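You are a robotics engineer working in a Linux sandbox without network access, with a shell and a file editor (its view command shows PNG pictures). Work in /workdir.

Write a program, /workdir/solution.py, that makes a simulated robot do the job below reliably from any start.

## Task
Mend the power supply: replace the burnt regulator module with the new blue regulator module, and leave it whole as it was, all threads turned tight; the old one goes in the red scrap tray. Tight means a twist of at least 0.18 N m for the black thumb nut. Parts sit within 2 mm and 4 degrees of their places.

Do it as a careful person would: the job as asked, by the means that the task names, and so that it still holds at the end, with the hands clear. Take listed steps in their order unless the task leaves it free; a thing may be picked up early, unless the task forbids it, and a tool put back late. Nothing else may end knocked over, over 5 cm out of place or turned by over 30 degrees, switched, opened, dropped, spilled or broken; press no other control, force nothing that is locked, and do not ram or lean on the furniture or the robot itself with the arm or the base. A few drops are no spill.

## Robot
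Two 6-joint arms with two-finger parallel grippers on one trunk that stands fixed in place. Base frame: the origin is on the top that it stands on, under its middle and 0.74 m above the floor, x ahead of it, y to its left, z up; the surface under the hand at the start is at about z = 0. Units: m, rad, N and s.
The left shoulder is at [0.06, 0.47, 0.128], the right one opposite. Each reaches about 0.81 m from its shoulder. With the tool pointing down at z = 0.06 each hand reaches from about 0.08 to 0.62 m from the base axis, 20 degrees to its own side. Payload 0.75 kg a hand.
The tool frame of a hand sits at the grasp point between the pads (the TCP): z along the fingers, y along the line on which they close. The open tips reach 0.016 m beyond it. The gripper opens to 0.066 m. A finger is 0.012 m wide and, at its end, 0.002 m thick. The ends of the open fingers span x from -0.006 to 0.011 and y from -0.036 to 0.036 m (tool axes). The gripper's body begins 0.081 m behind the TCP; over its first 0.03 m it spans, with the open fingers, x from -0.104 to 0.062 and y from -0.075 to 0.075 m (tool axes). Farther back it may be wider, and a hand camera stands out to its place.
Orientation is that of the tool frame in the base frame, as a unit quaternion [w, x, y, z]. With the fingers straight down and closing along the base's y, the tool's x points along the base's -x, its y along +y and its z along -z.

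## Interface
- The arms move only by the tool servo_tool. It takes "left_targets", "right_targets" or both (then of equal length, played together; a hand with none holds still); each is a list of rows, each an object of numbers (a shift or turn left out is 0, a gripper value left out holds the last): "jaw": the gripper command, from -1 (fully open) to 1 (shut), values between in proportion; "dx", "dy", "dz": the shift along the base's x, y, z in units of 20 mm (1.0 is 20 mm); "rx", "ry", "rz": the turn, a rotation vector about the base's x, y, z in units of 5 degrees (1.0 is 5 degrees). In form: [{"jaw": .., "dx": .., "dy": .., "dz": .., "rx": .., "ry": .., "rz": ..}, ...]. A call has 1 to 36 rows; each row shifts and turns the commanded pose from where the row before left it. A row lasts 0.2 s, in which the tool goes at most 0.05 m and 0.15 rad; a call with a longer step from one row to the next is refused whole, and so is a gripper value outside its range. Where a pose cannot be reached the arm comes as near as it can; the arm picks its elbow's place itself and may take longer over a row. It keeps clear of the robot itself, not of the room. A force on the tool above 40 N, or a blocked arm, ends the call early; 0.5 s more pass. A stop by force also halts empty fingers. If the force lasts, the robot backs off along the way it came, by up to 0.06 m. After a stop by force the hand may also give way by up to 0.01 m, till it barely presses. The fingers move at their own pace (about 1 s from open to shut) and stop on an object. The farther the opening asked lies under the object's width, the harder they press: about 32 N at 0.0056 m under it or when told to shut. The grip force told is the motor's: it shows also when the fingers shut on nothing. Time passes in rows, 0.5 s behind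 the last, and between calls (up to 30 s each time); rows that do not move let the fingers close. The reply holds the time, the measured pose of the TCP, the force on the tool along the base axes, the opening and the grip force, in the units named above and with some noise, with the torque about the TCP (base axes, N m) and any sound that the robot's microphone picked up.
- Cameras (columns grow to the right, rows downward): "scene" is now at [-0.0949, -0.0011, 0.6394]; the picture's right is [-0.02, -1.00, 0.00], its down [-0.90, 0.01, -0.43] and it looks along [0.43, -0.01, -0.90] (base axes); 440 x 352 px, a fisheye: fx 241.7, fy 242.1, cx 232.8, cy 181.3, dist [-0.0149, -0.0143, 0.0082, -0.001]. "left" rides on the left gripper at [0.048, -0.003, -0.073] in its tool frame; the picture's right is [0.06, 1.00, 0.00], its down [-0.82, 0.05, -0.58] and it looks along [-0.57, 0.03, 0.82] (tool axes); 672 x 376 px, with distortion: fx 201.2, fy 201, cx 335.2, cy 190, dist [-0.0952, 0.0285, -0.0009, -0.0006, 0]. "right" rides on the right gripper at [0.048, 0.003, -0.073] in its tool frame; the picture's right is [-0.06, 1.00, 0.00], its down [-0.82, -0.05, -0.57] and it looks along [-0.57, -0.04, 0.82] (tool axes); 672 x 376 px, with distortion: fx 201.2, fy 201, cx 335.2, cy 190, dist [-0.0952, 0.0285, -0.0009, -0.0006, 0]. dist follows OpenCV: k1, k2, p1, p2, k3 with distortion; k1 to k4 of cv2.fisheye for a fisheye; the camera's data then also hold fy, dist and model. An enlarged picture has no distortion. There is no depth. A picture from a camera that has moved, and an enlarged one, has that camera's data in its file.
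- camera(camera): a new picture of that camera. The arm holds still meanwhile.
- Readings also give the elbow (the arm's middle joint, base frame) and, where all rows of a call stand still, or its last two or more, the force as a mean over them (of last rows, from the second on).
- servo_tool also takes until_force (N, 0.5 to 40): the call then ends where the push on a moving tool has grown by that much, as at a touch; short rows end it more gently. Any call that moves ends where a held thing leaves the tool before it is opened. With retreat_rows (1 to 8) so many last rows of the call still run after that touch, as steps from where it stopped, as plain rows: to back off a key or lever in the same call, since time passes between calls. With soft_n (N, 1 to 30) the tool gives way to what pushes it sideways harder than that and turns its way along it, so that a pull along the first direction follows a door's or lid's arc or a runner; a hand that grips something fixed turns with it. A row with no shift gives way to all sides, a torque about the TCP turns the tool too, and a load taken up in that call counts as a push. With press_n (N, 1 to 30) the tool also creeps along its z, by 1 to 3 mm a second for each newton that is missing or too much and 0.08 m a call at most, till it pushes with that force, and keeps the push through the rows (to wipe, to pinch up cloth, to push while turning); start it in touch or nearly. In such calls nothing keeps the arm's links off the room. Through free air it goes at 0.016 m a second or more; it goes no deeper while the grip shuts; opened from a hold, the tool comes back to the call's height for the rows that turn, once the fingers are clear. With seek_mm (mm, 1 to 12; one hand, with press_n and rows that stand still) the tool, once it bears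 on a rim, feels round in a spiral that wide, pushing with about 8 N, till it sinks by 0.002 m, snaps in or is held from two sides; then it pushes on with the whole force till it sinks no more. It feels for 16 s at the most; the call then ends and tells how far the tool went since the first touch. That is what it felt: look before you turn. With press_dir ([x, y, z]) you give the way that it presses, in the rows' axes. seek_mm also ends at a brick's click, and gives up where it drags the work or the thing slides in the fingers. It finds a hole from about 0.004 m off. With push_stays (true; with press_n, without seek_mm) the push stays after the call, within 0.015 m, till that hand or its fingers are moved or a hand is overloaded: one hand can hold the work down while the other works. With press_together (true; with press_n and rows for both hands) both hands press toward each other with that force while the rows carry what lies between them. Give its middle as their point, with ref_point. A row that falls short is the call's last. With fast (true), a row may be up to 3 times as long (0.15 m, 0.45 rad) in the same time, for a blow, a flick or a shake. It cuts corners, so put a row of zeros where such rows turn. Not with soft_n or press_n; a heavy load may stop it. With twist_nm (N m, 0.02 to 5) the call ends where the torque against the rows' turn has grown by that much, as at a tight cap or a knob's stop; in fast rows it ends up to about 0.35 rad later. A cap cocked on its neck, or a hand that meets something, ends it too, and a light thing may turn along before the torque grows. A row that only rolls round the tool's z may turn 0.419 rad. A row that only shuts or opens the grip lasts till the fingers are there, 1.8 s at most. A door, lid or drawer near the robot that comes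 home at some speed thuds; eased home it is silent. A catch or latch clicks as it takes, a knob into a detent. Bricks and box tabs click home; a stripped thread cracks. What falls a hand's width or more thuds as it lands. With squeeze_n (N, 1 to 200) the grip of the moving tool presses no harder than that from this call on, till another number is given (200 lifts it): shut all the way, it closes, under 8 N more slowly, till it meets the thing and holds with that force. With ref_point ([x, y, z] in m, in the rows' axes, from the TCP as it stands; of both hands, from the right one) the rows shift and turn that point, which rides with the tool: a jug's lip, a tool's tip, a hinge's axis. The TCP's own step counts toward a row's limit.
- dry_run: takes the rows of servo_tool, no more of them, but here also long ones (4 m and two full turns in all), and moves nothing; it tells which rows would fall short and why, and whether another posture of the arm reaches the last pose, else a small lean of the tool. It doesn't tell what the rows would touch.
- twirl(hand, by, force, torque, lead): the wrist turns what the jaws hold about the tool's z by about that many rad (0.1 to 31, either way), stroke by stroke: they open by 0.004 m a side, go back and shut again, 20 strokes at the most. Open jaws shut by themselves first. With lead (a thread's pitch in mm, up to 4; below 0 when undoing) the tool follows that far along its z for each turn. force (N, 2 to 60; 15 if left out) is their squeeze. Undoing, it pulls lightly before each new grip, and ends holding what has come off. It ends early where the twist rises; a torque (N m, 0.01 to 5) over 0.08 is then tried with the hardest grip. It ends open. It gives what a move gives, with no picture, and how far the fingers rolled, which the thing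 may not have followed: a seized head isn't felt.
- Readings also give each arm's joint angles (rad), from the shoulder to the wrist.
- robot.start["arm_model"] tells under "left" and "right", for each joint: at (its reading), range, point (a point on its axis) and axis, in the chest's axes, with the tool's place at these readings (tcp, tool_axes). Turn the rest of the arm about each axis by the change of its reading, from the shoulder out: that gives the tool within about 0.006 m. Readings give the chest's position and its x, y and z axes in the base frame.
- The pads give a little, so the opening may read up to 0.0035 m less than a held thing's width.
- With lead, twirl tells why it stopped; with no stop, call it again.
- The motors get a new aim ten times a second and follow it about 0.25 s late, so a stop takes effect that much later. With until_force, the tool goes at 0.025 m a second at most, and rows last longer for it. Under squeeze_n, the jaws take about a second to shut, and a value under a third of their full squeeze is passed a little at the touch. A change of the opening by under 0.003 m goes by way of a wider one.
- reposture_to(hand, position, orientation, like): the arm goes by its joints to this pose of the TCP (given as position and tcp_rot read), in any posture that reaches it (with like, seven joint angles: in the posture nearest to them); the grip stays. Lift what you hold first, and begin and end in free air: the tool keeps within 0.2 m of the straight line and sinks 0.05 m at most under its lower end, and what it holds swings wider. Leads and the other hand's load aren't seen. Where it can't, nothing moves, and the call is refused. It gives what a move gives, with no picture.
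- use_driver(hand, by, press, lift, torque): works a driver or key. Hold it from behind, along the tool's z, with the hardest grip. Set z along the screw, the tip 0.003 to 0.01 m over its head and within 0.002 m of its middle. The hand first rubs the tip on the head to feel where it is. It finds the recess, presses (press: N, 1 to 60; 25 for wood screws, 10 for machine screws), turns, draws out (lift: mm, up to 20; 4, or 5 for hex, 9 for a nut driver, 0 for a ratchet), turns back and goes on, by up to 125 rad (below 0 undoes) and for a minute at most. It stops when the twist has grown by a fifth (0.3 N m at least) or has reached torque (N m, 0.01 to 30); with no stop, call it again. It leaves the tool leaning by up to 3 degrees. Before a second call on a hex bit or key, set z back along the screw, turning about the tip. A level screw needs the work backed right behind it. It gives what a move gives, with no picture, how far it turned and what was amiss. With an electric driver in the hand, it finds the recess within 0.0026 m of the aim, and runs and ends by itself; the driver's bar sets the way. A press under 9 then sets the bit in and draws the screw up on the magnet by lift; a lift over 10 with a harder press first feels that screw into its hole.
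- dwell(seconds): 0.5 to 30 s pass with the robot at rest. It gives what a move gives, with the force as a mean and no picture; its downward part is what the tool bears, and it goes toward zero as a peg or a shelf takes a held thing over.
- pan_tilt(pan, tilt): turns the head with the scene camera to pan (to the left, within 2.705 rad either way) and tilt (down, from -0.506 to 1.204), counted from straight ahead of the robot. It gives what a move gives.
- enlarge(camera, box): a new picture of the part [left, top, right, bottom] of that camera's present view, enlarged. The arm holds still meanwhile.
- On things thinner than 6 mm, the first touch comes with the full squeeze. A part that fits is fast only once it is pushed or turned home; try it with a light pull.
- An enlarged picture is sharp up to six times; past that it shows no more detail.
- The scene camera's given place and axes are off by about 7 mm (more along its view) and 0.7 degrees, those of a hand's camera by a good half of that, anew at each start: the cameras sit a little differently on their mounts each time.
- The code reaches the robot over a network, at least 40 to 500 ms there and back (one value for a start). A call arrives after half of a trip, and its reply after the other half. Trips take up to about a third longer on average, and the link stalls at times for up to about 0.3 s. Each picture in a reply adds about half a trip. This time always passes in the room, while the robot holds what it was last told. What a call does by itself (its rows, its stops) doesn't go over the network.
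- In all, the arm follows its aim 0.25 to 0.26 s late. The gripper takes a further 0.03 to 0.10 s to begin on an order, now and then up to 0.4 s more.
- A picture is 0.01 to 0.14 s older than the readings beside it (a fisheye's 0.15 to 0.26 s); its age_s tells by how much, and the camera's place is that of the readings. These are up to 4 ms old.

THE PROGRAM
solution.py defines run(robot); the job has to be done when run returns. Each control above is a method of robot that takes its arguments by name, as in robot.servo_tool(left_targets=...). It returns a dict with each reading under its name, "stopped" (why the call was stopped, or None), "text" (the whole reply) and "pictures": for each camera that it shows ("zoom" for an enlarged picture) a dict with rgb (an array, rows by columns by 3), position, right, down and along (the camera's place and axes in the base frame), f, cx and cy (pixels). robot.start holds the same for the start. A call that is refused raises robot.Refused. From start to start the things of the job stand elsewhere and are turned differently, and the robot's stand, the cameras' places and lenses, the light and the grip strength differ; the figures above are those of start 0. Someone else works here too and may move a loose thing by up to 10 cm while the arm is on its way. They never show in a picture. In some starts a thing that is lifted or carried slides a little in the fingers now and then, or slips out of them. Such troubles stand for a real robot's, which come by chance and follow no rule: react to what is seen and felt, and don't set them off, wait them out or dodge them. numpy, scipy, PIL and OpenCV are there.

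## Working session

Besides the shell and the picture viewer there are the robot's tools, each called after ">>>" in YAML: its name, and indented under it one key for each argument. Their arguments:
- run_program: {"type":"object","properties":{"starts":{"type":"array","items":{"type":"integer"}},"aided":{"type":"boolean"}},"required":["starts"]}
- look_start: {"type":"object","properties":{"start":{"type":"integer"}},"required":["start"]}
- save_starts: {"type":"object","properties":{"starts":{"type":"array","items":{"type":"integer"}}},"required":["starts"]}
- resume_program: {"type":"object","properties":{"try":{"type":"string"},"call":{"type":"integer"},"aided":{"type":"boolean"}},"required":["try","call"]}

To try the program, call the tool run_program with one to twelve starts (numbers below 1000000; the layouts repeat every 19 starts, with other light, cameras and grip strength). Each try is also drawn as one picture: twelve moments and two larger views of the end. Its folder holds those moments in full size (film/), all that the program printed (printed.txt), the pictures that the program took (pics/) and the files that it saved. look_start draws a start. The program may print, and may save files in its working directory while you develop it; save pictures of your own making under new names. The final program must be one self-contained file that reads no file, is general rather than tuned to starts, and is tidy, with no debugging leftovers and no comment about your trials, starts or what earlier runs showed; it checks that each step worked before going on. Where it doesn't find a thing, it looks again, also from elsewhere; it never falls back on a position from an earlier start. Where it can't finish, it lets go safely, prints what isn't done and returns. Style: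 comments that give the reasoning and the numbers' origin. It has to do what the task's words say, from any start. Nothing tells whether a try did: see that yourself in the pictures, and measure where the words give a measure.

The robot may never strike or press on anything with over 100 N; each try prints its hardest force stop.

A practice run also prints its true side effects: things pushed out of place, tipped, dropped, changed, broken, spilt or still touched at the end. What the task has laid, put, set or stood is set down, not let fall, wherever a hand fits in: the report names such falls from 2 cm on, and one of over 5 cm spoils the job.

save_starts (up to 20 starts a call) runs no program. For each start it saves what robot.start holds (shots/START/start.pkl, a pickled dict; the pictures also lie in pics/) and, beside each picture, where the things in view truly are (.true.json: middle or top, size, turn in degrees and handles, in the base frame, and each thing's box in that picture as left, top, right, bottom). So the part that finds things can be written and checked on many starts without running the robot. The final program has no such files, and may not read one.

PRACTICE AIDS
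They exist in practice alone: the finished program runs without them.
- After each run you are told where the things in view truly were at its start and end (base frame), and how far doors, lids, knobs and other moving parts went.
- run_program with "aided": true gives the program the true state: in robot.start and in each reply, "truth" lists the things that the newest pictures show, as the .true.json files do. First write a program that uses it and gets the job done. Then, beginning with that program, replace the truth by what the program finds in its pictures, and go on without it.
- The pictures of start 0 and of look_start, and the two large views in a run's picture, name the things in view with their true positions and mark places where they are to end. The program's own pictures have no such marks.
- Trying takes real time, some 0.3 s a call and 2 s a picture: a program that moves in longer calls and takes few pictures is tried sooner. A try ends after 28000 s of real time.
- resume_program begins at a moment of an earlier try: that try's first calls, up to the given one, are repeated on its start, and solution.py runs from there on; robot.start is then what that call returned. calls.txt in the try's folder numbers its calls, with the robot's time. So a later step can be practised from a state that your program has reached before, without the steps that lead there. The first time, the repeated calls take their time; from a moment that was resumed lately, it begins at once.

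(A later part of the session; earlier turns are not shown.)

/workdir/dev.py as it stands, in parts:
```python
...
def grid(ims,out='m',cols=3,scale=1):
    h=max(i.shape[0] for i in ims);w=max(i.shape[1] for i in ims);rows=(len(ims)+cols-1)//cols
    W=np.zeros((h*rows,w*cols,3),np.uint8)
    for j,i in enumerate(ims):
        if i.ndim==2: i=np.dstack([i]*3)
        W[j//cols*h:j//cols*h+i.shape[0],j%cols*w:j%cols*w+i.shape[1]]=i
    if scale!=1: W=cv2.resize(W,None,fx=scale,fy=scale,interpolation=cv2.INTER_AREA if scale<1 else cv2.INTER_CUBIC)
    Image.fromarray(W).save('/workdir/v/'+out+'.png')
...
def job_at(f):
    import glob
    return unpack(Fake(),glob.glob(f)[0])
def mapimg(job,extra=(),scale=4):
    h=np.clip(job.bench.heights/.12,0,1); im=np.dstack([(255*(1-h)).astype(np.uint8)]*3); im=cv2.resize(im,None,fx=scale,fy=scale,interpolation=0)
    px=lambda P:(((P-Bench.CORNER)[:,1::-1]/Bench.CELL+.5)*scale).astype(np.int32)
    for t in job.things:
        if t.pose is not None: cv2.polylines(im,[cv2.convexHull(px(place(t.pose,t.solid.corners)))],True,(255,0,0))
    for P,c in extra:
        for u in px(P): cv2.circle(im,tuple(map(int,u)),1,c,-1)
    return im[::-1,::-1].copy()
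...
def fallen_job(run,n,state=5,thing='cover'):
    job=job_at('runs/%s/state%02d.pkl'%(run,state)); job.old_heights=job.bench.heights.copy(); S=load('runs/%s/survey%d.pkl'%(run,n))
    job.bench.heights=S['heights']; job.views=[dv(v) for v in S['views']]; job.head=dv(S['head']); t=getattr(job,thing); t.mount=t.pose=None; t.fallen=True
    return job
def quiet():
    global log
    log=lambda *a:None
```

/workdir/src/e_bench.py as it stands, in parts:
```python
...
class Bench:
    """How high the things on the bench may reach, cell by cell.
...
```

```bash
cd /workdir; cat src/c_parts.py src/e_bench.py; cat src/x_run.py src/x_dbg.py src/x_drop.py
```

```text
# ---------------------------------------------------------------- the parts
# All sizes (mm) and colours were measured in the hand camera's pictures.

BLACK, WHITE, STEEL, BRASS = (43, 42, 42), (175, 178, 178), (143, 147, 149), (190, 150, 65)
BEIGE, RED, GREEN, BLUE = (195, 195, 180), (150, 55, 55), (50, 105, 75), (25, 70, 130)

# The supply's frame lies on the table under its middle, x along its length, towards the socket.
COVER_TOP = 73 * MM
STUDS = (shift(58 * MM), shift(-58 * MM))
STUD_TIP = ring(np.array([0, 0, 83.5 * MM]), 2.1 * MM, LIGHTER)  # the bright flat inside its chamfer
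SEAT = shift(27 * MM, 0, 18 * MM)  # a module's frame when it is plugged in
CHASSIS = Solid(
    box(-78, 78, -53, 53, 0, 6, STEEL), box(-74, 74, -49, 49, 6, 12.5, (150, 118, 76)),
    box(-46.3, 0.2, -1.4, 43.3, 12.5, 53.8, (81, 83, 83)), box(-46.5, 0.4, 12.3, 29.6, 50, 54, WHITE),
    box(-33, -11, -6.2, -1.4, 19, 44, (150, 120, 40)), box(-5.6, 5.6, -39.6, -28.4, 12.5, 20, BLACK),
    rod(-26, -29, 12.3, 12.5, 49.7, (45, 55, 95)), rod(-26, -29, 9.6, 49, 49.9, WHITE),
    box(2, 46, -5, 5, 12.5, 25, WHITE), box(10, 44, 7, 14, 12.5, 33, (75, 115, 175)),
    *[rod(x, 0, 5.7, 12.5, 70, BRASS, 6) for x in (-58, 58)],
    *[rod(x, 0, 3, 70, 83.5, STEEL, 10) for x in (-58, 58)])
COVER = Solid(box(-78, 78, -53, 53, 8.5, 73, BEIGE), box(-22, 22, -7, 7, 73, 97, BLACK))
VENT_CENTRES = [(8 * MM * i, y) for i in range(-6, 7) for y in (-32 * MM, 32 * MM)]
VENTS = np.vstack([outline(rectangle(x - 2 * MM, x + 2 * MM, y - 10 * MM, y + 10 * MM, COVER_TOP), DARKER, 4 * MM)
                   for x, y in VENT_CENTRES])
NUT = Solid(rod(0, 0, 6, 0, 5, BLACK, 12), rod(0, 0, 12.3, 5, 12.2, BLACK, 36),
            [rod(0, 0, 12.3, 12.2, 13, BLACK, 36)[0], *rod(0, 0, 11.4, 12.2, 13, BLACK, 36)[1:]],  # the chamfer
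            rod(0, 0, 3.3, 12, 13.05, (12, 12, 12), 16), spacing=2 * MM)
TRAY_FLOOR = 4 * MM
TRAY = Solid(box(-47, 47, -39, 39, 0, 4, (130, 50, 50)), box(-50, -47, -42, 42, 0, 28, RED),
             box(47, 50, -42, 42, 0, 28, RED), box(-47, 47, -42, -39, 0, 28, RED), box(-47, 47, 39, 42, 0, 28, RED))


def module_solid(board, capacitor, sink):
    """A regulator module: z up from the end of its tab, x across it, y towards the heat sink."""
    return Solid(box(-15, 9, -0.8, 0.8, 0, 8, (150, 130, 70)), box(-19, 19, -0.8, 0.8, 8, 46, board),
                 box(-15, 15, -5.1, -0.8, 28, 44, (50, 48, 48)), box(-17, 17, 0.8, 3.3, 15, 46, sink),
                 *[rod(x, 19, 4, -5.1, -0.8, capacitor, 12, axis=1) for x in (-10, 0, 10)],
                 *[box(x - 0.7, x + 0.7, 3.3, 15.3, 15, 46, sink) for x in np.linspace(-16.2, 16.2, 7)],
                 spacing=1.5 * MM)


NEW_MODULE = module_solid(GREEN, (200, 160, 55), BLUE)
OLD_MODULE = module_solid((58, 54, 42), BLACK, BLACK)
# Which way is down when a module lies still. On its side it leans on the board's edge and a fin.
FACE_UP, FACE_DOWN, ON_SIDE, ON_OTHER_SIDE, ON_HEAD = (0, 1, 0), (0, -1, 0), (14.5, 2.1, 0), (-14.5, 2.1, 0), (0, 0, 1)
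MODULE_DOWNS = (FACE_UP, FACE_DOWN, ON_SIDE, ON_OTHER_SIDE, ON_HEAD)
UPRIGHT = (0, 0, -1)
# A part that has fallen may lean any way (these directions lie 23 degrees apart) and lie on top of another.
ANY_DOWN = [(np.sqrt(1 - z * z) * np.cos(2.4 * k), np.sqrt(1 - z * z) * np.sin(2.4 * k), z)
            for k, z in enumerate(np.linspace(-1, 1, 80))]
FALL_LEVELS = (0, 0.02, 0.045, 0.07)
STRESS = np.float32([1, 1, 2])  # greenness varies about half as much as the other tints do


class Thing:
    """A part of the job, the ways it can lie, and where it was last known to be."""

    def __init__(self, name, solid, downs=(UPRIGHT,), symmetry=1):
        self.name, self.solid, self.symmetry = name, solid, symmetry
        self.rests = [self.resting(down) for down in downs]
        self.radius = norm(solid.corners - solid.middle).max()
        self.pose, self.fallen = None, False
        self.front = np.zeros(3)  # its x axis when last seen, to tell alike ends apart
        self.mount = None  # its pose on the chassis, while it is part of the supply

    def resting(self, down):
        """The thing's pose when it lies over the origin with a direction of its own pointing down."""
        pose = frame(axes=Rotation.align_vectors([UPRIGHT], [down])[0].as_matrix())
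        x, y, _ = place(pose, self.solid.middle)
        return shift(-x, -y, -place(pose, self.solid.corners)[:, 2].min()) @ pose

    def lies(self, down):
        """Whether it lies with a direction of its own pointing down."""
        return self.pose[2, :3] @ unit(np.array(down)) < -np.cos(20 * DEG)

    def likeness(self, view, pose, others):
        """How well its drawing agrees with a picture, from 1 down."""
        pixels = view.project(place(pose, self.solid.corners))
        pixels = np.dstack(np.meshgrid(*np.linspace(pixels.min(0), pixels.max(0), 36).T)).reshape(-1, 2)
        pixels = pixels[view.shows(pixels)]
        seen = view.beside_mat()[tuple(pixels.astype(int).T[::-1])] * STRESS
        drawn = (tint(draw_on(view.eye, view.rays(pixels), [(self.solid, pose), *others])[1]) - tint(TABLE)) * STRESS
        return 2 * np.nansum(seen * drawn) / (np.nansum(seen ** 2 + drawn ** 2) + 1e-9)

    def matches(self, view, image, start, half, yaws, detail, count):
        """Scored poses within half (m) of a pose, by matching drawings with a bird's-eye view."""
        cell, border, found = self.radius / detail, round(1.2 * detail), []
        size = 2 * border + 1
        centre = place(start, self.solid.middle)
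        centre[2] = 0.8 * place(start, self.solid.corners)[:, 2].max()
        flat = view.flatten(frame(centre), (half + border * cell,) * 2, cell, image)
        spread = cv2.boxFilter((flat * flat).sum(2), -1, (size, size), normalize=False)[border:-border, border:-border]
        grid = np.moveaxis(np.indices((size, size))[::-1] - border, 0, 2).reshape(-1, 2) * cell
        rays = unit(np.insert(grid, 2, 0, 1) + centre - view.eye)
        for yaw in yaws * DEG:
            pose = frame(centre) @ spin(z=yaw) @ frame(-centre) @ start
            drawing = tint(self.solid.cast(pose, view.eye, rays)[1]) - tint(TABLE)
            drawing = cv2.GaussianBlur(drawing.reshape(size, size, 3) * STRESS, (0, 0), 0.6)
            # Like a correlation, but a match in contrast counts too.
            scores = 2 * cv2.matchTemplate(flat, drawing, cv2.TM_CCORR) / (spread + (drawing ** 2).sum())
            for _ in range(count):
                _, score, _, at = cv2.minMaxLoc(scores)
                found.append((score, shift(*(np.array(at) - len(scores) // 2) * cell) @ pose))
                cv2.circle(scores, at, detail, -1, -1)
        return found

    def ranked(self, view, centre, half, rests, stride, count):
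        """Scored poses, the best first, that show within half (m) of where a point does."""
        image, yaws, found = np.nan_to_num(view.beside_mat()) * STRESS, np.arange(0, 359 / self.symmetry, stride), []
        for rest, level in itertools.product(rests, FALL_LEVELS if self.fallen else (0,)):
            drop = view.eye[2] - level - place(rest, self.solid.middle)[2]
            x, y, _ = view.eye + (centre - view.eye) * drop / (view.eye[2] - centre[2])
            found += self.matches(view, image, shift(x, y, level) @ rest, half, yaws, 14, count)
        return sorted(found, key=lambda match: -match[0])

    def guesses(self, view, centre, half, count=3):
        """The likeliest places near a point, with the thing in any of its rests."""
        best = []
        for score, pose in self.ranked(view, centre, half, self.rests, 12, count):
            middle = place(pose, self.solid.middle)
            if len(best) < count and all(norm(middle - place(other, self.solid.middle)) > self.radius for _, other in best):
                best.append((score, pose))
        return best

    def tumbles(self, view, centre):
        """The likeliest poses near a point for a thing that may lean any way, drawn onto its outline."""
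        found = self.ranked(view, centre, 0.04, map(self.resting, ANY_DOWN), 20, 1)
        return [Fit([view], pose, self.solid.edges, np.array([0.15, 0.1, 0.06]) * self.radius).pose for _, pose in found[:10]]

    def polish(self, view, guess):
        """A guess made good to about a millimetre, from where the edges can be fitted."""
        image = np.nan_to_num(view.beside_mat()) * STRESS
        return max(self.matches(view, image, guess, 6 * MM, np.arange(-8, 9, 2), 40, 1), key=lambda match: match[0])[1]


def vent_edges(view, pose, others):
    """The outlines of the vents that neither the handle, the fingers nor other parts hide."""
    points = place(pose, VENTS[:, :3])
    depth, _ = draw_on(view.eye, unit(points - view.eye), [(COVER, pose), *others])
    return VENTS[(depth > norm(points - view.eye) - MM) & ~behind_fingers(view, points)]


def find_cover(view, guess, others=()):
    """The cover's pose by its two rows of vents, from a guess within 3 cm and 12 degrees."""
    pattern = np.zeros((91, 117), np.float32)
    for x, y in np.round(np.array(VENT_CENTRES) / MM).astype(int):
        pattern[35 + y:56 + y, 56 + x:61 + x] = 1
    best, image = (-1, None), np.where(finger_mask(view), 0, tone(view.rgb).mean(2))
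    for yaw in np.arange(-12, 13, 3) * DEG:
        plane = guess @ spin(z=yaw) @ shift(z=COVER_TOP)
        grey = view.flatten(plane, (0.1, 0.085), MM, image)
        dents = cv2.morphologyEx(grey, cv2.MORPH_BLACKHAT, np.ones((1, 9), np.uint8))
        dents = np.where(dents < 0.7, np.minimum(dents, 0.2), 0).astype(np.float32)
        _, score, _, (x, y) = cv2.minMaxLoc(cv2.matchTemplate(dents, pattern, cv2.TM_CCOEFF_NORMED))
        if score > best[0]:
            best = (score, plane @ shift((x - 42) * MM, (y - 40) * MM, -COVER_TOP))

    def fit_from(starts, *reaches):
        fits = [Fit([view], start, lambda view, pose: vent_edges(view, pose, others), np.array(reaches) * MM)
                for start in starts]
        return max(fits, key=lambda fit: 2 * fit.matched - fit.expected)

    fit = fit_from((best[1], guess), 3, 2, 1)
    for span in (5, 1):  # the pattern repeats, so try its neighbours too
        fit = fit_from([fit.pose @ shift(k * 8 * MM) for k in range(-span, span + 1)], 1, 0.5)
    fit.score = 2 * fit.share
    return fit if fit.share > 0.85 and fit.matched > 100 else None


# ---------------------------------------------------------------- the bench

def bare_mat(view, doubt):
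    """The pixels that show bare mat, at least doubt (an angle) away from anything else."""
    brightness, blueness, greenness = np.moveaxis(view.beside_mat(), 2, 0)
    # Shadows keep the mat's hue within these bounds, and darken it by up to a half.
    mat = (np.abs(blueness) < 0.12) & (np.abs(greenness) < 0.04) & (brightness > -0.9)
    mat = cv2.morphologyEx(mat.astype(np.uint8), cv2.MORPH_OPEN, np.ones((5, 5), np.uint8))
    size = 2 * round(doubt * view.f) + 1
    return cv2.erode(mat, cv2.getStructuringElement(cv2.MORPH_ELLIPSE, (size, size))) > 0


class Bench:
    """How high the things on the bench may reach, cell by cell.

    Wherever a camera sees bare mat, all the air along its ray is free. What no ray has
    cleared counts as solid.
    """

    CELL = 4 * MM
    CORNER = np.array([-0.2, -0.28, 0])
    SHAPE = (220, 215, 75)

    def __init__(self, views):
        cells = np.moveaxis(np.indices(self.SHAPE[:2]), 0, 2) * self.CELL + self.CORNER[:2]
        heights = np.full(self.SHAPE[:2], np.inf)
        masks = [bare_mat(view, (0.9 if view.tool is None else 0.3) * DEG) for view in views]
        for level in np.arange(0, 0.1, self.CELL):
            for view, mask in zip(views, masks):
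                rest = np.nonzero(np.isinf(heights))
                pixels = view.project(np.insert(cells[rest], 2, level, 1))
                column, row = np.clip(pixels, 0, np.array(mask.shape[::-1]) - 1).round().astype(int).T
                heights[rest] = np.where(mask[row, column] & view.shows(pixels), level, np.inf)
        # The cards in their rack stand 0.09 m high; only the leaflets, which lean back at about
        # 60 degrees, rise above that.
        inland = cv2.distanceTransform((heights > 0).astype(np.uint8), cv2.DIST_L2, 5) * self.CELL
        heights = np.minimum(heights, np.clip(1.9 * inland, 0.09, 0.27))
        self.heights = cv2.morphologyEx(heights.astype(np.float32), cv2.MORPH_CLOSE, np.ones((2, 2), np.uint8))
        self.heights[norm(cells) < 0.05] = 1  # the head's mast

    def footprint(self, points, margin=0.0):
        mask = np.zeros(self.SHAPE[:2], np.uint8)
        cells = ((points - self.CORNER)[:, 1::-1] / self.CELL).round().astype(np.int32)
        cv2.fillConvexPoly(mask, cv2.convexHull(cells), 1)
        return cv2.dilate(mask, np.ones((2 * round(margin / self.CELL) + 1,) * 2, np.uint8)) > 0

    def forget(self, thing):
        """Take a thing that has been recognised off the map: its own shape is known better."""
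        self.heights[self.footprint(place(thing.pose, thing.solid.corners), 8 * MM)] = 0


class Space:
    """The distance (up to 4 cm) from any point to the bench's map and some things on it."""

    def __init__(self, bench, things):
        heights = bench.heights.copy()
        for thing in things:
            for bottom, top, _ in thing.solid.parts:
                corners = place(thing.pose, np.vstack([bottom, top]))
                heights = np.maximum(heights, bench.footprint(corners) * corners[:, 2].max())
        level = np.array([cv2.distanceTransform((heights <= (k + 0.25) * Bench.CELL).astype(np.uint8), cv2.DIST_L2, 5)
                          for k in range(Bench.SHAPE[2])])
        self.level = level[0] * Bench.CELL
        level = np.minimum(level, 10) ** 2
        self.field = level.copy()
        for k in range(1, 10):
            np.minimum(self.field[k:], level[:-k] + k * k, out=self.field[k:])

    @staticmethod
    def cells(points):
        return np.clip(((points - Bench.CORNER) / Bench.CELL).round().astype(int), 0, np.array(Bench.SHAPE) - 1).T

    def clearance(self, points):
        x, y, z = self.cells(points)
        return np.sqrt(self.field[z, x, y].min()) * Bench.CELL

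    def room(self, points):
        """The distance on the mat from each point to the nearest thing."""
        x, y, _ = self.cells(points)
        return self.level[x, y]


def block(low, high, spacing=13 * MM):
    """Points on the surface of a box."""
    axes = [np.linspace(a, b, int((b - a) / spacing) + 2) for a, b in zip(low, high)]
    points = np.array(list(itertools.product(*axes)))
    return points[(np.isclose(points, low) | np.isclose(points, high)).any(1)]


def hull(solid):
    return block(solid.corners.min(0), solid.corners.max(0))


def distance_to(solid, points):
    """How near some points, given in a solid's frame, come to the boxes round its parts."""
    boxes = (np.vstack(part[:2]) for part in solid.parts)
    return min(norm(points - np.clip(points, corners.min(0), corners.max(0))).min() for corners in boxes)


# The gripper's body in the tool frame: rail, camera, bracket and motor (mm).
HAND_BODY = np.vstack([block(np.array(low) * MM, np.array(high) * MM) for low, high in (
    ((-28, -75, -98), (28, 75, -62)), ((28, -12, -90), (62, 12, -62)),
    ((-104, -25, -135), (-25, 25, -84)), ((-35, -35, -235), (35, 35, -95)))])


def hand_points(opening):
    fingers = [finger_corners(opening, side).reshape(3, 4, 3) for side in (-1, 1)]
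    along = [np.linspace(finger[k], finger[k + 1], 6).reshape(-1, 3) for finger in fingers for k in (0, 1)]
    return np.vstack([HAND_BODY, *along])

# ---- debugging harness
KLOG=[]; ROBOT=None; COUNT=[0]; TRUTH={}; NAMES={'the chassis':'power supply chassis','the cover':'power supply cover','the scrap tray':'red scrap tray','the new module':'blue regulator module','the burnt module':'burnt regulator module','a thumb nut':'black thumb nut'}
class Spy:
    def __init__(s,r,n=0): s.r=r; s.start=r.start; s.Refused=r.Refused; s.n=n; s.t=0
    def __getattr__(s,k):
        f=getattr(s.r,k)
        def g(**kw):
            out=f(**kw); s.n+=1; s.t=out.get('t',s.t)
            if out.get('truth'): TRUTH['now']=out['truth']
            h=[l for l in said(out) if l.startswith('heard')]
            if h or out.get('stopped'): log('!!',k,h,(out.get('stopped') or '')[:70])
            if 'out of reach' in out.get('text',''): log('!!',[l for l in said(out) if 'reach' in l],out.get('left_joint angles'))
            return out
        return g
def log(*a):
    print('[%d]'%(ROBOT.n if ROBOT else 0),*[round(float(x),4) if isinstance(x,(float,np.floating)) else x for x in a],file=LOG,flush=True)
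def dump(name,**kw): save('%s%d.pkl'%(name,ROBOT.n),kw)
def sketch(view,thing,pose,others,E=None):
    if not ROBOT: return
    im=draw(view,pose,thing.solid.edges(view,pose,others) if E is None else E,col=(255,0,0)); k=0
    while os.path.exists('f%04d_%d.jpg'%(ROBOT.n,k)): k+=1
    Image.fromarray(im).save('f%04d_%d.jpg'%(ROBOT.n,k),quality=88)
    if not k: save('v%04d.pkl'%ROBOT.n,dict(view=vd(view),name=thing.name,pose=pose,others=[p for _,p in others]))
def check(job,thing):
    c=place(thing.pose,thing.solid.middle); T=[t for t in TRUTH.get('now',[]) if t['name']==NAMES[thing.name] and 'centre' in t]
    if T: t=min(T,key=lambda t:norm(c-t['centre'])); log('   truth',thing.name,c/MM,'off',(c-t['centre'])/MM,'yaw',round(t['yaw'],1))
def pack(job):
    ix=lambda t:None if t is None else job.things.index(t)
    d={k:v for k,v in job.__dict__.items() if k not in('robot','arm','things','chassis','cover','tray','new','old','nuts','bench','head','views','held','grip','strokes','failed_grips')}
    return dict(d=d,things=[{k:v for k,v in t.__dict__.items() if k in('pose','mount','front','fallen')} for t in job.things],heights=job.bench and job.bench.heights,head=job.head and vd(job.head),views=[vd(v) for v in job.views],held=ix(job.held),grip=job.grip and job.grip.__dict__,n=ROBOT.n,
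      arm={k:v for k,v in job.arm.__dict__.items() if k not in('robot','chain','reply')},start=job.start0)
def unpack(robot,f):
    p=load(f); live=robot.start; robot.start=p['start']; job=Job(robot); job.__dict__.update(p['d']); job.arm.__dict__.update(p['arm'])
    for t,x in zip(job.things,p['things']): t.__dict__.update(x)
    if p['heights'] is not None: job.bench=Bench.__new__(Bench); job.bench.heights=p['heights']
    job.head=p['head'] and dv(p['head']); job.views=[dv(v) for v in p['views']]; job.held=None if p['held'] is None else job.things[p['held']]
    if p['grip']: job.grip=Grip.__new__(Grip); job.grip.__dict__.update(p['grip'])
    robot.n=p['n']
    if 'left_position' in live: job.arm.note(live)
    return job
import sys, traceback
LOG=sys.stdout
def run(robot):
    global ROBOT,LOG
    LOG=open('log.txt','w'); ROBOT=robot=Spy(robot); first=0
    if 'left' in robot.start['pictures'] and 'right' in robot.start['pictures'] and robot.start.get('t',1)==0: job=Job(robot); job.start0={k:v for k,v in robot.start.items() if k!='truth'}
    else: job=unpack(robot,RESUME); first=int(RESUME[-6:-4])
    for k,(name,step) in list(enumerate(job.steps()))[first:LAST]:
        save('klog.pkl',KLOG); save('state%02d.pkl'%k,pack(job)); log('=====',k,name,robot.t,'cpu',time.process_time())
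        try:
            if not job.perform(step): raise Trouble('gave up')
        except Exception as e:
            save('klog.pkl',KLOG); log(traceback.format_exc()); print('FAILED',k,name,robot.n,repr(e)); return
    save('klog.pkl',KLOG); save('state%02d.pkl'%(k+1),pack(job)); log('===== end',robot.t,'cpu',time.process_time())
PERFORM=lambda job,step: step()

import pickle, os, time
from PIL import Image
np.set_printoptions(precision=2, suppress=True, linewidth=170)
def truth(r,name): return [t for t in r['truth'] if t['name']==name and 'centre' in t]
def save(name,obj): pickle.dump(obj,open(name,'wb'))
def load(name): return pickle.load(open(name,'rb'))
def six(T): return np.r_[T[:3,3]/MM,turn_vector(T)/DEG]
def mmdeg(g): return np.r_[g[:3]/MM,g[3:]/DEG]
def said(r): return [l for l in r['text'].split('\n') if not l.startswith(('left_','right_','chest','head','t:','left joints','right joints'))]
def show(a,tag='',goal=None):
    print(tag,'t',a.reply['t'],'p',a.pose[:3,3]/MM,'' if goal is None else 'err %s'%mmdeg(gap(goal,a.pose)),'F',a.force,'M',a.torque,'w',a.opening,a.grip_force,a.reply['stopped'] or '',said(a.reply) or '')
def draw(view,T,E,scale=1,col=(0,255,0),im=None):
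    if im is None: im=cv2.resize(view.rgb,None,fx=scale,fy=scale,interpolation=cv2.INTER_CUBIC)
    for u in view.project(place(T,E[:,:3])):
        if np.abs(u).max()<5000: cv2.circle(im,tuple(int(round(x)) for x in ((u+.5)*scale-.5)*16),12,col,-1,cv2.LINE_AA,4)
    return im
def keep(a,name,**extra):
    save(name,dict(arm={k:v for k,v in a.__dict__.items() if k not in('robot','chain','reply')},chain=a.chain.__dict__,**extra))
def restore(robot,name,side='left'):
    d=load(name); a=Arm.__new__(Arm); a.__dict__.update(d['arm']); a.robot=robot
    a.chain=Chain.__new__(Chain); a.chain.__dict__.update(d['chain'])
    if robot: 
        a.reply=robot.start
        if side+'_position' in robot.start: a.note(robot.start)
    return a,d
def vd(v): return dict(v.__dict__)
def dv(d):
    v=View.__new__(View); v.__dict__.update(d); return v

# drop harness: DROPS = {thing name: [n-th long carry moves at which to drop]}
_play=Arm.play; _go=Worker.go; DS={'n':{}, 'arm':None}
def play(self,rows,**o):
    if DS['arm'] is not None:
        k=DS['arm']; DS['arm']=None; rows=[dict(r) for r in rows[:k+2]]; rows[k]['jaw']=-1.0
        _play(self,rows+[STILL]*3); log('DROP at row',k,self.pose[:3,3]/MM); _play(self,[{'jaw':1.0}]); self.forget_command(); return 'dropped'
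    return _play(self,rows,**o)
def go(self,path,**o):
    t=self.held
    if t and t.mount is None and len(path)>=8 and norm(self.arm.chain.pose(path[-1])[:2,3]-self.arm.pose[:2,3])>.04:
        n=DS['n'][t.name]=DS['n'].get(t.name,0)+1
        if n in DROPS.get(t.name,()):
            P=np.array([self.arm.chain.pose(q)[:3,3] for q in path]); rng=np.random.default_rng(int(abs(self.arm.zero[0])*1e7)+n+SEED)
            d=norm(P[:,:2]-self.chassis.pose[:2,3]); near=np.flatnonzero((d<NEAR[1])&(d>NEAR[0])); near=near[near<min(len(path)-2,30)]
            if len(near): DS['arm']=int(rng.choice(near))
    return _go(self,path,**o)
Arm.play=play; Worker.go=go
```

```bash
cd /workdir; cat src/d_arm.py; cat dev.py
```

```text
# ---------------------------------------------------------------- the arm

FULL_OPENING = 66 * MM
# Friction lets each joint rest anywhere in a band round its command: the measured half widths (rad).
BAND = np.array([2, 15, 6, 2, 3, 2]) * 1e-3
SAG = np.array([0, 0.045, 0.03, 0, 0, 0])
STILL = {"dx": 0.0}


class Arm:
    """One arm and its camera. Poses are true ones: the joints' zero errors are allowed for."""

    def __init__(self, robot, side):
        start = robot.start
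        self.robot, self.side = robot, side
        self.chain = Chain(start["arm_model"][side], frame(start["chest position"], square(start["chest axes"])))
        self.lens = start["pictures"][side]
        self.zero = np.zeros(6)
        self.note(start)
        self.told_mount = self.mount = inverse(self.chain.pose(self.reading)) @ camera_pose(self.lens)
        self.bias = np.zeros(6)
        self.forget_command()
        self.sightings = []

    def note(self, reply):
        """Take in a reply. The tool's pose is read more finely than the joints are."""
        self.reply = reply
        w, x, y, z = reply[self.side + "_tcp_rot"]
        pose = frame(reply[self.side + "_position"], Rotation.from_quat([x, y, z, w]).as_matrix())
        coarse = np.array(reply[self.side + "_joint angles"])[Chain.MOVING]
        fine = self.chain.solve(pose, coarse)
        self.reading = coarse if fine is None else fine
        self.opening = reply[self.side + "_gripper_width"]
        self.grip_force = reply[self.side + "_grasp_force"]
        force, torque = (np.array(reply[self.side + name]) for name in ("_wrist_force", "_wrist_torque"))
        self.twist = -torque @ pose[:3, 2]  # against a roll about z
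        # The upward force on the tool, less what the joints' friction (measured: 1.5 N m) accounts for.
        drag = 1.5 / norm((pose[:3, 3] - self.chain.points[1])[:2])
        self.load = force[2] - np.clip(force[2], -drag, drag)
        self.force, self.torque = force, torque  #D
        self.snapped = "snap" in reply["text"]
        return reply

    @property
    def joints(self):
        return self.reading + self.zero

    @property
    def pose(self):
        return self.chain.pose(self.joints)

    def posture(self, pose, margin=0.04):
        """Elbow-up joint angles for a pose, or None if it is out of comfortable reach."""
        out = pose[:3, 3] - 0.2 * pose[:3, 2] - self.chain.points[1]
        if norm(out) > 0.598:  # the wrist, 0.2 m behind the TCP, gets 0.606 m from the shoulder
            return None
        waist = np.arctan2(out[1], out[0]) * self.chain.axes[0, 2]
        seed = np.array([waist, 0.2, 1.3, 0, 1.6, 0])
        seed[5] = turn_vector(inverse(self.chain.pose(seed)) @ pose)[2] * self.roll_sign
        joints = self.chain.solve(pose, seed)
        if joints is not None and joints[4] < 0:  # the same pose with the wrist bent the usual way
            joints = self.chain.solve(pose, joints * (1, 1, 1, 1, -1, 1) + (0, 0, 0, np.pi, 0, np.pi))
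        if joints is None:
            return None
        joints = (joints + np.pi) % (2 * np.pi) - np.pi
        reading = joints - self.zero
        inside = ((reading > self.chain.low + margin) & (reading < self.chain.high - margin)).all()
        # Bent farther, the wrist would bring the gripper's bracket or its rail against the forearm.
        bent = 0.3 < joints[4] < (2.1 if abs(joints[5]) < 1.7 else 1.83)
        return joints if inside and bent and joints[2] < 2.65 else None

    # ---- moving

    def rows(self, commands):
        """servo_tool's rows for a series of joint commands."""
        rows, last = [], self.chain.pose(self.command)
        for self.command in commands:
            pose = self.chain.pose(self.command)
            step = gap(last, pose)
            count = int(max(norm(step[:3]) / 0.048, norm(step[3:]) / 0.145)) + 1
            values = np.r_[step[:3] / 0.02, step[3:] / (5 * DEG)] / count
            rows += [dict(zip(("dx", "dy", "dz", "rx", "ry", "rz"), map(float, values))) for _ in range(count)]
            last = pose
        return rows

    def play(self, rows, **options):
        """Run rows; returns why they were stopped, or None."""
        for first in range(0, len(rows), 36):
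            reply = self.note(self.robot.servo_tool(**{self.side + "_targets": rows[first:first + 36]}, **options))
            KLOG.append((self.command, self.reading, self.force, self.torque, first + 36 >= len(rows), reply["stopped"]))  #D
            if reply["stopped"] or "out of reach" in reply["text"]:
                self.forget_command()
                return reply["stopped"] or "the arm fell short"
        return None

    def forget_command(self):
        """After a stop the command lies about where the arm is."""
        self.command, self.way, self.anchored = self.reading, np.zeros(6), False

    def anchor(self):
        """Rows are steps from the last command; this move on the spot makes that command known."""
        self.command, self.way = self.reading + self.sag(self.joints) + self.bias, np.zeros(6)
        pose = self.chain.pose(self.command)
        x, y, z, w = Rotation.from_matrix(pose[:3, :3]).as_quat().tolist()
        like = np.insert(self.command, 2, 0).tolist()
        self.note(self.robot.reposture_to(hand=self.side, position=pose[:3, 3].tolist(), orientation=[w, x, y, z], like=like))
        self.anchored = True

    def sag(self, joints):
        """What the commands need to carry the arm's own weight."""
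        _, points, ways = self.chain.links(joints)
        return SAG * np.cross(ways, points[4] - points)[:, 2]

    def commands(self, path):
        """Commands that lead each joint by its sag and friction, so that it follows a joint path."""
        commands, turned_at = [], self.joints
        for joints in path:
            moving = np.abs(joints - turned_at) > 2e-3
            self.way = np.where(moving, np.sign(joints - turned_at), self.way)
            turned_at = np.where(moving, joints, turned_at)
            commands.append(joints - self.zero + self.sag(joints) + self.bias + self.way * BAND)
        return commands

    def follow(self, path, free=True, **options):
        """Follow a joint path. In free air, what the arm falls short by is allowed for from then on."""
        before = self.joints
        stopped = self.play(self.rows(self.commands(path)) + [STILL], **options)
        if free and not stopped:
            short = np.clip(path[-1] - self.joints, -0.03, 0.03) * ((np.abs(self.joints - before) > 3e-3) | (BAND < 0.01))
            self.bias = np.clip(self.bias + 0.7 * short, -0.06, 0.06)
        return stopped

    def line(self, goal, stride=0.02, start=None):
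        """The joint path of a straight move, in strides of that length (m) for each row."""
        joints = self.joints if start is None else start
        origin = self.chain.pose(joints)
        step = gap(origin, goal)
        count = int(max(norm(step[:3]) / stride, norm(step[3:]) / min(0.12, 8 * stride))) + 1
        path = []
        for k in range(1, count + 1):
            joints = self.chain.solve(between(origin, goal, k / count), joints)
            if joints is None:
                raise Trouble("a pose on the way is out of reach")
            path.append(joints)
        return path

    def swing(self, goal, start=None):
        """The joint path to a posture, straight in the joints and eased at both ends."""
        start = self.joints if start is None else start
        step = gap(self.chain.pose(start), self.chain.pose(goal))
        count = int(1.3 * max(norm(step[:3]) / 0.04, norm(step[3:]) / 0.14, np.abs(goal - start).max() / 0.14)) + 2
        parts = np.arange(1, count + 1) / count
        parts = 0.5 * parts + 0.25 * (1 - np.cos(np.pi * parts))
        return [start + part * (goal - start) for part in parts]

    def move(self, goal, stride=0.02, **options):
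        return self.follow(self.line(goal, stride), **options)

    def trim(self, goal, way, within, tries):
        """Nudge the tool onto the line that runs through a pose near by in a direction, to within (m) of it.

        The shoulder, whose friction is by far the greatest, stays where it is. Its command
        twitches inside its band, for the robot ignores steps under 1.5 mm.
        """
        way = unit(np.array(way, float))
        weights = np.zeros((6, 6))
        weights[:3, :3], weights[3:, 3:] = np.eye(3) - 0.85 * np.outer(way, way), 0.04 * np.eye(3)
        for attempt in range(tries + 1):
            pose, jacobian = self.chain.jacobian(self.joints)
            error = gap(pose, goal)
            error[:3] -= way * (error[:3] @ way)
            if attempt == tries or norm(error[:3]) < within * (1 + attempt / tries) and norm(error[3:]) < 0.7 * DEG:
                return
            step = np.insert(np.linalg.lstsq(weights @ np.delete(jacobian, 1, 1), weights @ error)[0], 1, 0)
            turning = np.where(np.abs(step) > 7e-4, np.sign(step), self.way)
            command = self.command + 0.6 * step + 0.5 * (turning - self.way) * BAND
            self.bias += 0.3 * step
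            self.way = turning
            twitch = np.array([0, -0.009 * (self.way[1] or 1), 0, 0, 0, 0])
            if self.play(self.rows([command + twitch, command]) + [STILL]):
                raise Trouble("the hand was stopped")

    def steer(self, line, rise):
        """Take a small step up or down the upright line through a pose, against the drift from it.

        The step is added to the command as it stands, so a pressure on the work is kept.
        """
        pose, jacobian = self.chain.jacobian(self.joints)
        step = 0.55 * gap(pose, line)
        step[2] = rise
        change = np.linalg.solve(jacobian, step)
        way = np.where(np.abs(change) > 7e-4, np.sign(change), self.way)
        command, self.way = self.command + change + 0.5 * (way - self.way) * BAND * (1, 0, 1, 1, 1, 1), way
        return self.play(self.rows([command]) + [STILL])

    def relax(self):
        """Rows that put the shoulder's command in the middle of its band, so that it does not creep."""
        rows = self.rows([self.command - self.way * BAND * (0, 1, 0, 0, 0, 0)])
        self.way = self.way * (1, 0, 1, 1, 1, 1)
        return rows

    def roll_rows(self, angle, stride=0.4):
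        """Rows that turn the last joint alone, by an angle about the tool's z."""
        pose = self.chain.pose(self.command)
        count = int(abs(angle) / stride) + 1
        step = pose[:3, 2] * angle / count / (5 * DEG)
        self.command = self.command + np.r_[np.zeros(5), angle * self.roll_sign]
        self.way = np.r_[self.way[:5], np.sign(angle * self.roll_sign)]
        return [dict(zip(("rx", "ry", "rz"), map(float, step))) for _ in range(count)]

    def roll_to(self, angle, stride=0.4, **options):
        """Turn the last joint to an angle about the tool's z; returns why it was stopped, or None."""
        return self.play(self.roll_rows(angle - self.command[5] * self.roll_sign, stride), **options)

    @property
    def roll_sign(self):
        return np.sign(self.chain.axes[5] @ self.chain.tool[:3, 2])

    def jaws(self, opening, **options):
        self.play([{"jaw": float(np.clip(1 - 2 * opening / FULL_OPENING, -1, 1))}], **options)
        return self.opening

    # ---- seeing

    def look(self, points=None, margin=0.01):
        """An enlarged picture that takes in some points and a margin (m) round them."""
        lens = self.lens
        size = np.array(lens["rgb"].shape[1::-1])
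        low, high = np.zeros(2), size
        if points is not None:
            local = place(inverse(self.pose @ self.mount), points)
            local[:, 2] = np.maximum(local[:, 2], np.maximum(0.5 * norm(local[:, :2]), 0.01))
            matrix = np.array([[lens["f"], 0, lens["cx"]], [0, lens["fy"], lens["cy"]], [0, 0, 1]])
            pixels = cv2.projectPoints(local, np.zeros(3), np.zeros(3), matrix, np.array(lens["dist"], float))[0][:, 0]
            pad = margin * lens["f"] / local[:, 2].mean()
            half = np.maximum(np.ptp(pixels, axis=0) / 2 + pad, size / 12)  # sharp up to six times
            half = np.minimum(half, size / 2)
            middle = np.clip((pixels.min(0) + pixels.max(0)) / 2, half, size - half)
            low, high = middle - half, middle + half
        picture = self.robot.enlarge(camera=self.side, box=[int(v) for v in (*low, *high)])["pictures"]["zoom"]
        reading = self.chain.solve(camera_pose(picture) @ inverse(self.told_mount), self.reading)
        if reading is not None:
            self.reading = reading
        return View(picture, self.pose @ self.mount, self.pose, self.reading, self.opening)

    # ---- calibrating

    def sight_fingers(self):
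        """Find the camera's true place on the hand from the two fingertips."""
        edges = finger_edges(self.opening)
        view = self.look(place(self.pose, edges[:, :3]), 8 * MM)

        def fit_from(guess):
            return Fit([view], guess, lambda *_: edges, np.array([4, 2.5, 1.5, 0.6, 0.3]) * MM,
                       (5 * MM,) * 3 + (DEG,) * 3)

        starts = itertools.product(range(-16, 17, 4), range(-8, 9, 4), (-6, 0, 6))
        best = max((fit_from(view.tool @ shift(*np.array(start) * MM)) for start in starts), key=lambda fit: fit.share)
        best = fit_from(best.pose)
        if best.share > 0.85:
            self.sight(best, None)
        return best.share > 0.85

    def sight(self, fit, name):
        """Keep a fit of a thing that stands on the table (or of the fingers) for calibrate."""
        spread = np.linalg.inv(fit.stiffness + np.eye(6)) + np.diag(np.square([0.15 * MM] * 3 + [0.08 * DEG] * 3))
        view = fit.views[0]
        self.sightings.append((name, view.joints, inverse(view.pose) @ fit.pose,
                               np.linalg.cholesky(np.linalg.inv(spread)).T))

    def calibrate(self):
        """Solve for the joints' zeros and the camera's mount; returns the poses of the things seen."""
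        starts = {name: self.chain.pose(joints + self.zero) @ self.mount @ seen
                  for name, joints, seen, _ in self.sightings if name}
        names = list(starts)

        def misses(x):
            mount = self.told_mount @ nudge(x[6:12])
            things = dict(zip(names, x[12:].reshape(-1, 3)))
            # Expected errors, from the robot's description: 2 degrees a joint, 4 mm and 0.4 degrees at the camera.
            result = [x[:6] / (2 * DEG), x[6:9] / (4 * MM), x[9:12] / (0.4 * DEG)]
            for name, joints, seen, weight in self.sightings:
                model = inverse(self.chain.pose(joints + x[:6])) @ standing(*things[name]) if name else np.eye(4)
                miss = inverse(mount @ seen) @ model
                result.append(weight @ np.r_[miss[:3, 3], turn_vector(miss)])
            return np.concatenate(result)

        error = inverse(self.told_mount) @ self.mount
        x = np.r_[self.zero, error[:3, 3], turn_vector(error),
                  np.ravel([(*starts[n][:2, 3], heading(starts[n])) for n in names])]
        x = least_squares(misses, x, x_scale=0.01, max_nfev=8).x
        solution = least_squares(misses, x, x_scale=0.01, loss="cauchy", f_scale=3, max_nfev=8)
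        x = solution.x
        self.zero, self.mount = x[:6], self.told_mount @ nudge(x[6:12])
        self.misfit = solution.fun[12:].reshape(-1, 6)
        return {name: standing(*values) for name, values in zip(names, x[12:].reshape(-1, 3))}

import glob
for f in sorted(glob.glob('/workdir/src/[a-w]_*.py'))+['/workdir/src/x_dbg.py','/workdir/src/x_run.py']: exec(compile(open(f).read(),f,'exec'))
def grid(ims,out='m',cols=3,scale=1):
    h=max(i.shape[0] for i in ims);w=max(i.shape[1] for i in ims);rows=(len(ims)+cols-1)//cols
    W=np.zeros((h*rows,w*cols,3),np.uint8)
    for j,i in enumerate(ims):
        if i.ndim==2: i=np.dstack([i]*3)
        W[j//cols*h:j//cols*h+i.shape[0],j%cols*w:j%cols*w+i.shape[1]]=i
    if scale!=1: W=cv2.resize(W,None,fx=scale,fy=scale,interpolation=cv2.INTER_AREA if scale<1 else cv2.INTER_CUBIC)
    Image.fromarray(W).save('/workdir/v/'+out+'.png')
def gam(im,g=.55): return (255*(im/255.)**g).astype(np.uint8)
def tri(V,pts,F=np.eye(4),cols=3,w=672,h=378):
    "triangulate montage pixel coordinates; result in frame F (mm) and ray misses"
    A=np.zeros((3,3));b=np.zeros(3);R=[]
    for x,y in pts:
        v=V[int(y//h)*cols+int(x//w)]; r=unit(v.pose[:3,:3]@np.r_[(np.array([x%w,y%h])-v.centre)/v.f,1]); P=np.eye(3)-np.outer(r,r); A+=P;b+=P@v.eye;R.append((P,v.eye))
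    p=np.linalg.solve(A,b); return place(inverse(F),p)/MM, round(max(norm(P@(p-e)) for P,e in R)/MM,2)
def dimfit(make,dims,views,pose,fixed=(),reaches=(2,1.5,1,.6,.4,.4),nuis=(.3*MM,.1*DEG)):
    "fit a Solid's dimensions (dict, mm), its pose and small per-view corrections"
    names=[k for k in dims if k not in fixed]; n=len(names); P=[np.eye(4)]*len(views); X=np.zeros((len(views),6)); d0=dict(dims)
    for reach in reaches:
        S=make(**dims); G=[(make(**{**dims,k:dims[k]+1e-3}).samples[:,:3]-S.samples[:,:3])/1e-3 for k in names]
        idx={tuple(np.round(s,9)):i for i,s in enumerate(S.samples)}
        N=n+6+6*len(views); H=np.zeros((N,N)); b=np.zeros(N); tot=m=0
        for j,v in enumerate(views):
            T=pose@nudge(X[j]); E=S.edges(v,T)
            if not len(E): continue
            I=[idx[tuple(np.round(e[:6],9))] for e in E]
            span=max(2.5,reach*MM*v.f/norm(T[:3,3]-v.eye)); im=cv2.GaussianBlur(tone(v.rgb),(0,0),max(.7,span/10))
            px,ac,wh,st=find_steps(v,im,moved(T,E),span); w=st/(1+(wh/(span/2))**2)**2; k=np.arange(len(E)),w.argmax(1); miss,w=wh[k],w[k]
            loc=(place(T,E[:,:3])-v.eye)@v.pose[:3,:3]; sl=v.f/loc[:,2:]*np.c_[ac,-(ac*loc[:,:2]).sum(1)/loc[:,2]]@v.pose[:3,:3].T@T[:3,:3]
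            J=np.zeros((len(E),N)); J[:,:n]=np.array([(sl*g[I]).sum(1) for g in G]).T; J6=np.c_[sl,np.cross(E[:,:3],sl)]; J[:,n:n+6]=J6; J[:,n+6+6*j:n+12+6*j]=J6
            H+=J.T@(J*w[:,None]); b+=J.T@(w*miss); tot+=len(E); m+=((abs(miss)<1.5)&(w>.1)).sum()
        pr=np.r_[np.full(n,1/2**2),[1/.005**2]*3,[1/.05**2]*3,np.tile([1/nuis[0]**2]*3+[1/nuis[1]**2]*3,len(views))]*4
        b[n+6:]-=pr[n+6:]*X.ravel(); x=np.linalg.solve(H+np.diag(pr),b)
        dims={**dims,**{k:dims[k]+x[i] for i,k in enumerate(names)}}; pose=pose@nudge(x[n:n+6]); X+=x[n+6:].reshape(-1,6)
    sd=np.sqrt(np.diag(np.linalg.inv(H+np.diag(pr))))
    print(m,tot,six(pose)); print(', '.join('%s=%.1f%s'%(k,dims[k],'?' if sd[i]>.3 else '') for i,k in enumerate(names)))
    return dims,pose,[pose@nudge(x) for x in X]
def colours(S,views,poses):
    out={}
    for v,T in zip(views,poses):
        u=np.mgrid[4:668:5,4:374:5].reshape(2,-1).T; r=unit(np.c_[(u-v.centre)/v.f,np.ones(len(u))]@v.pose[:3,:3].T); d,c=S.cast(T,v.eye,r)
        ok=~behind_fingers(v,v.eye+r*.2)
        for k,p in zip(np.round(c[ok]).astype(int),v.rgb[u[ok,1],u[ok,0]]): out.setdefault(tuple(map(int,k)),[]).append(p)
    for k,p in sorted(out.items(),key=lambda a:-len(a[1]))[:26]: print(k,len(p),np.median(p,0))
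class Fake:
    start={}; n=0
def job_at(f):
    import glob
    return unpack(Fake(),glob.glob(f)[0])
def mapimg(job,extra=(),scale=4):
    h=np.clip(job.bench.heights/.12,0,1); im=np.dstack([(255*(1-h)).astype(np.uint8)]*3); im=cv2.resize(im,None,fx=scale,fy=scale,interpolation=0)
    px=lambda P:(((P-Bench.CORNER)[:,1::-1]/Bench.CELL+.5)*scale).astype(np.int32)
    for t in job.things:
        if t.pose is not None: cv2.polylines(im,[cv2.convexHull(px(place(t.pose,t.solid.corners)))],True,(255,0,0))
    for P,c in extra:
        for u in px(P): cv2.circle(im,tuple(map(int,u)),1,c,-1)
    return im[::-1,::-1].copy()
def view_from(job,png,opening):
    import json,glob
    png=glob.glob(png)[0]; d=json.load(open(png[:-3]+'json')); d['rgb']=np.array(Image.open(png).convert('RGB')); a=job.arm
    tool=camera_pose(d)@inverse(a.told_mount); z=a.zero; a.zero=z*0; q=a.posture(tool,-1); a.zero=z; T=a.chain.pose(q+z)
    return View(d,T@a.mount,T,q,opening)
def kshow(run,calls,state=2):
    K=load('runs/%s/klog.pkl'%run); job=job_at('runs/%s/state%02d.pkl'%(run,state)); a=job.arm
    ids=[int(l.split()[0]) for l in open('runs/%s/calls.txt'%run) if 'servo_tool' in l]
    for c in calls:
        if c in ids and ids.index(c)<len(K):
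            k=K[ids.index(c)]; p=a.chain.pose(k[1]+a.zero); print(c,p[:3,3]/MM,'q',k[1],'dq',(k[0]-k[1])*1e3,'F',k[2],k[5] or '')
    return job,K,ids
def fallen_job(run,n,state=5,thing='cover'):
    job=job_at('runs/%s/state%02d.pkl'%(run,state)); job.old_heights=job.bench.heights.copy(); S=load('runs/%s/survey%d.pkl'%(run,n))
    job.bench.heights=S['heights']; job.views=[dv(v) for v in S['views']]; job.head=dv(S['head']); t=getattr(job,thing); t.mount=t.pose=None; t.fallen=True
    return job
def quiet():
    global log
    log=lambda *a:None
```

```bash
cd /workdir; cat src/a_geometry.py | head -60; sed -n 1,272p src/b_vision.py | grep -n "def \|^class \|^[A-Z_]* =" 
```

```text
import itertools

import cv2
import numpy as np
from scipy.optimize import least_squares
from scipy.spatial.transform import Rotation

MM = 1e-3
DEG = np.pi / 180


class Trouble(Exception):
    """A step that could not be done or confirmed."""


# ---------------------------------------------------------------- geometry

def turn(vector):
    return cv2.Rodrigues(np.asarray(vector, float))[0]


def turn_vector(frame):
    return Rotation.from_matrix(frame[:3, :3]).as_rotvec()


def frame(position=(0, 0, 0), axes=np.eye(3)):
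    result = np.eye(4)
    result[:3, :3], result[:3, 3] = axes, position
    return result


def shift(x=0.0, y=0.0, z=0.0):
    return frame((x, y, z))


def spin(x=0.0, y=0.0, z=0.0):
    return frame(axes=turn((x, y, z)))


def nudge(six):
    return frame(six[:3], turn(six[3:]))


def inverse(pose):
    return frame(-pose[:3, :3].T @ pose[:3, 3], pose[:3, :3].T)


def place(pose, points):
    return np.asarray(points, float) @ pose[:3, :3].T + pose[:3, 3]


def gap(start, end):
    """Shift and turn from one pose to another, in the base's axes."""
    return np.r_[end[:3, 3] - start[:3, 3], turn_vector(end[:3, :3] @ start[:3, :3].T)]


def between(start, end, part):
    step = gap(start, end) * part
    return frame(start[:3, 3] + step[:3], turn(step[3:]) @ start[:3, :3])

4:def camera_pose(picture):
8:def tone(rgb):
13:def tint(rgb):
18:class View:
21:    def __init__(self, picture, pose, tool=None, joints=None, opening=None):
27:    def project(self, points):
31:    def shows(self, pixels):
34:    def rays(self, pixels):
37:    def beside_mat(self):
45:    def flatten(self, plane, half, cell, image=None):
62:def edge(start, end, inward, step=ANY, spacing=2 * MM):
72:def outline(corners, step=ANY, spacing=2 * MM):
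79:def rectangle(x0, x1, y0, y1, z):
83:def ring(centre, radius, step=ANY, count=24):
89:def moved(pose, edges):
94:TABLE = (92, 112, 128)  # the mat's colour; the other colours are given as they look beside it
97:def prism(polygon, low, high, colour, axis=2):
102:def box(x0, x1, y0, y1, z0, z1, colour):
106:def rod(a, b, radius, low, high, colour, sides=16, axis=2):
111:class Solid:
114:    def __init__(self, *parts, spacing=2.3 * MM):
134:    def cast(self, pose, eye, rays):
148:    def edges(self, view, pose, others=()):
163:def draw_on(eye, rays, solids):
169:def find_steps(view, image, edges, reach):
194:class Fit:
201:    def __init__(self, views, guess, model, reaches, leeway=(0.02,) * 3 + (0.2,) * 3, axes=np.eye(3)):
238:def finger_edges(opening):
252:def finger_corners(opening, side):
260:def finger_mask(view):
269:def behind_fingers(view, points):
```

```bash
cd /workdir; cat S; grep -H "slipped" runs/0[345]*/printed.txt | grep -v "^runs/054" | awk -F: '{print $1,$3}' | sort | uniq -c; ls runs | wc -l; ls runs | sed 's/_start/ /' | awk '$1>=39{a[$1]=a[$1]" "$2} END{for(k in a) print k,a[k]}' | sort
```

```text
#!/bin/bash
# S run: steps and troubles of all starts of a run
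for d in /workdir/runs/$1*; do echo "## $(basename $d)"; grep -a "TROUBLE\|!!\|===== end\|Error" $d/log.txt | sed "s/on.py//g; s/[\"']//g; s/  */ /g" | cut -c1-${2:-170}; done
      1 runs/039_start2/printed.txt  the new module slipped out of the fingers
      1 runs/040_start2/printed.txt  the cover slipped out of the fingers
      1 runs/041_start1/printed.txt  the cover slipped out of the fingers
      2 runs/044_start3/printed.txt  a thumb nut slipped out of the fingers
      3 runs/044_start4/printed.txt  a thumb nut slipped out of the fingers
      1 runs/047_start1/printed.txt  the cover slipped out of the fingers
      1 runs/050_start5/printed.txt  the new module slipped out of the fingers
      1 runs/050_start8/printed.txt  the cover slipped out of the fingers
      1 runs/053_start10/printed.txt  the cover slipped out of the fingers
      1 runs/053_start18/printed.txt  the cover slipped out of the fingers
92
039  1 2
040  1 2
041  1 3 4
042  3
043  3
044  3 4
045  4
046  4
047  1
048  1
049  0 3 4 5 6 7
050  10 11 12 5 6 7 8 9
051  9
052  9
053  10 12 13 14 15 16 17 18
054  1 12 14 16 2 3 4 8
```

```bash
cd /workdir; cat > t37.py <<'E'
from dev import *
quiet()
ims=[]
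for run,n,st,th in [('054_start1',392,5,'cover'),('054_start1',447,5,'cover'),('054_start2',348,5,'cover'),('054_start3',448,5,'cover'),('054_start14',421,5,'cover'),('054_start16',405,5,'cover'),('054_start8',505,5,'cover'),('054_start8',570,5,'cover'),('054_start12',385,5,'cover'),('054_start12',437,5,'cover'),('054_start4',499,6,'old')]:
    job=fallen_job(run,n,st,th); fx=job_at('runs/%s/state01.pkl'%run).bench.heights
    fresh=((job.bench.heights>0)&(cv2.dilate((fx>0).astype(np.uint8),np.ones((5,5),np.uint8))==0)).astype(np.uint8)
    fresh=cv2.morphologyEx(fresh,cv2.MORPH_OPEN,np.ones((3,3),np.uint8))
    c,lab,stats,cen=cv2.connectedComponentsWithStats(fresh)
    print(run,n,[(int(s[4]*16),tuple(np.round((m[::-1]*Bench.CELL+Bench.CORNER[:2])*1e3).astype(int).tolist())) for s,m in zip(stats[1:],cen[1:])])
    im=mapimg(job,scale=2); f=cv2.resize(fresh,None,fx=2,fy=2,interpolation=0)[::-1,::-1]>0; im[f]=(im[f]*.5+(0,127,0)).astype(np.uint8); ims.append(im)
grid(ims,cols=4)
E
python3 t37.py
```

```text
054_start1 392 [(1056, (357, 211)), (5472, (476, 252))]
054_start1 447 [(2768, (361, 198)), (3008, (413, 347)), (5664, (474, 242))]
054_start2 348 [(9424, (141, 110))]
054_start3 448 [(2336, (237, 285)), (9184, (390, 125))]
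054_start14 421 [(12736, (402, 162))]
054_start16 405 [(10976, (355, 156)), (1792, (402, 47))]
054_start8 505 [(14720, (424, 140))]
054_start8 570 [(14592, (444, 144))]
054_start12 385 [(4672, (399, 116))]
054_start12 437 [(7200, (413, 106))]
054_start4 499 [(880, (339, 292)), (1920, (475, 78))]
```

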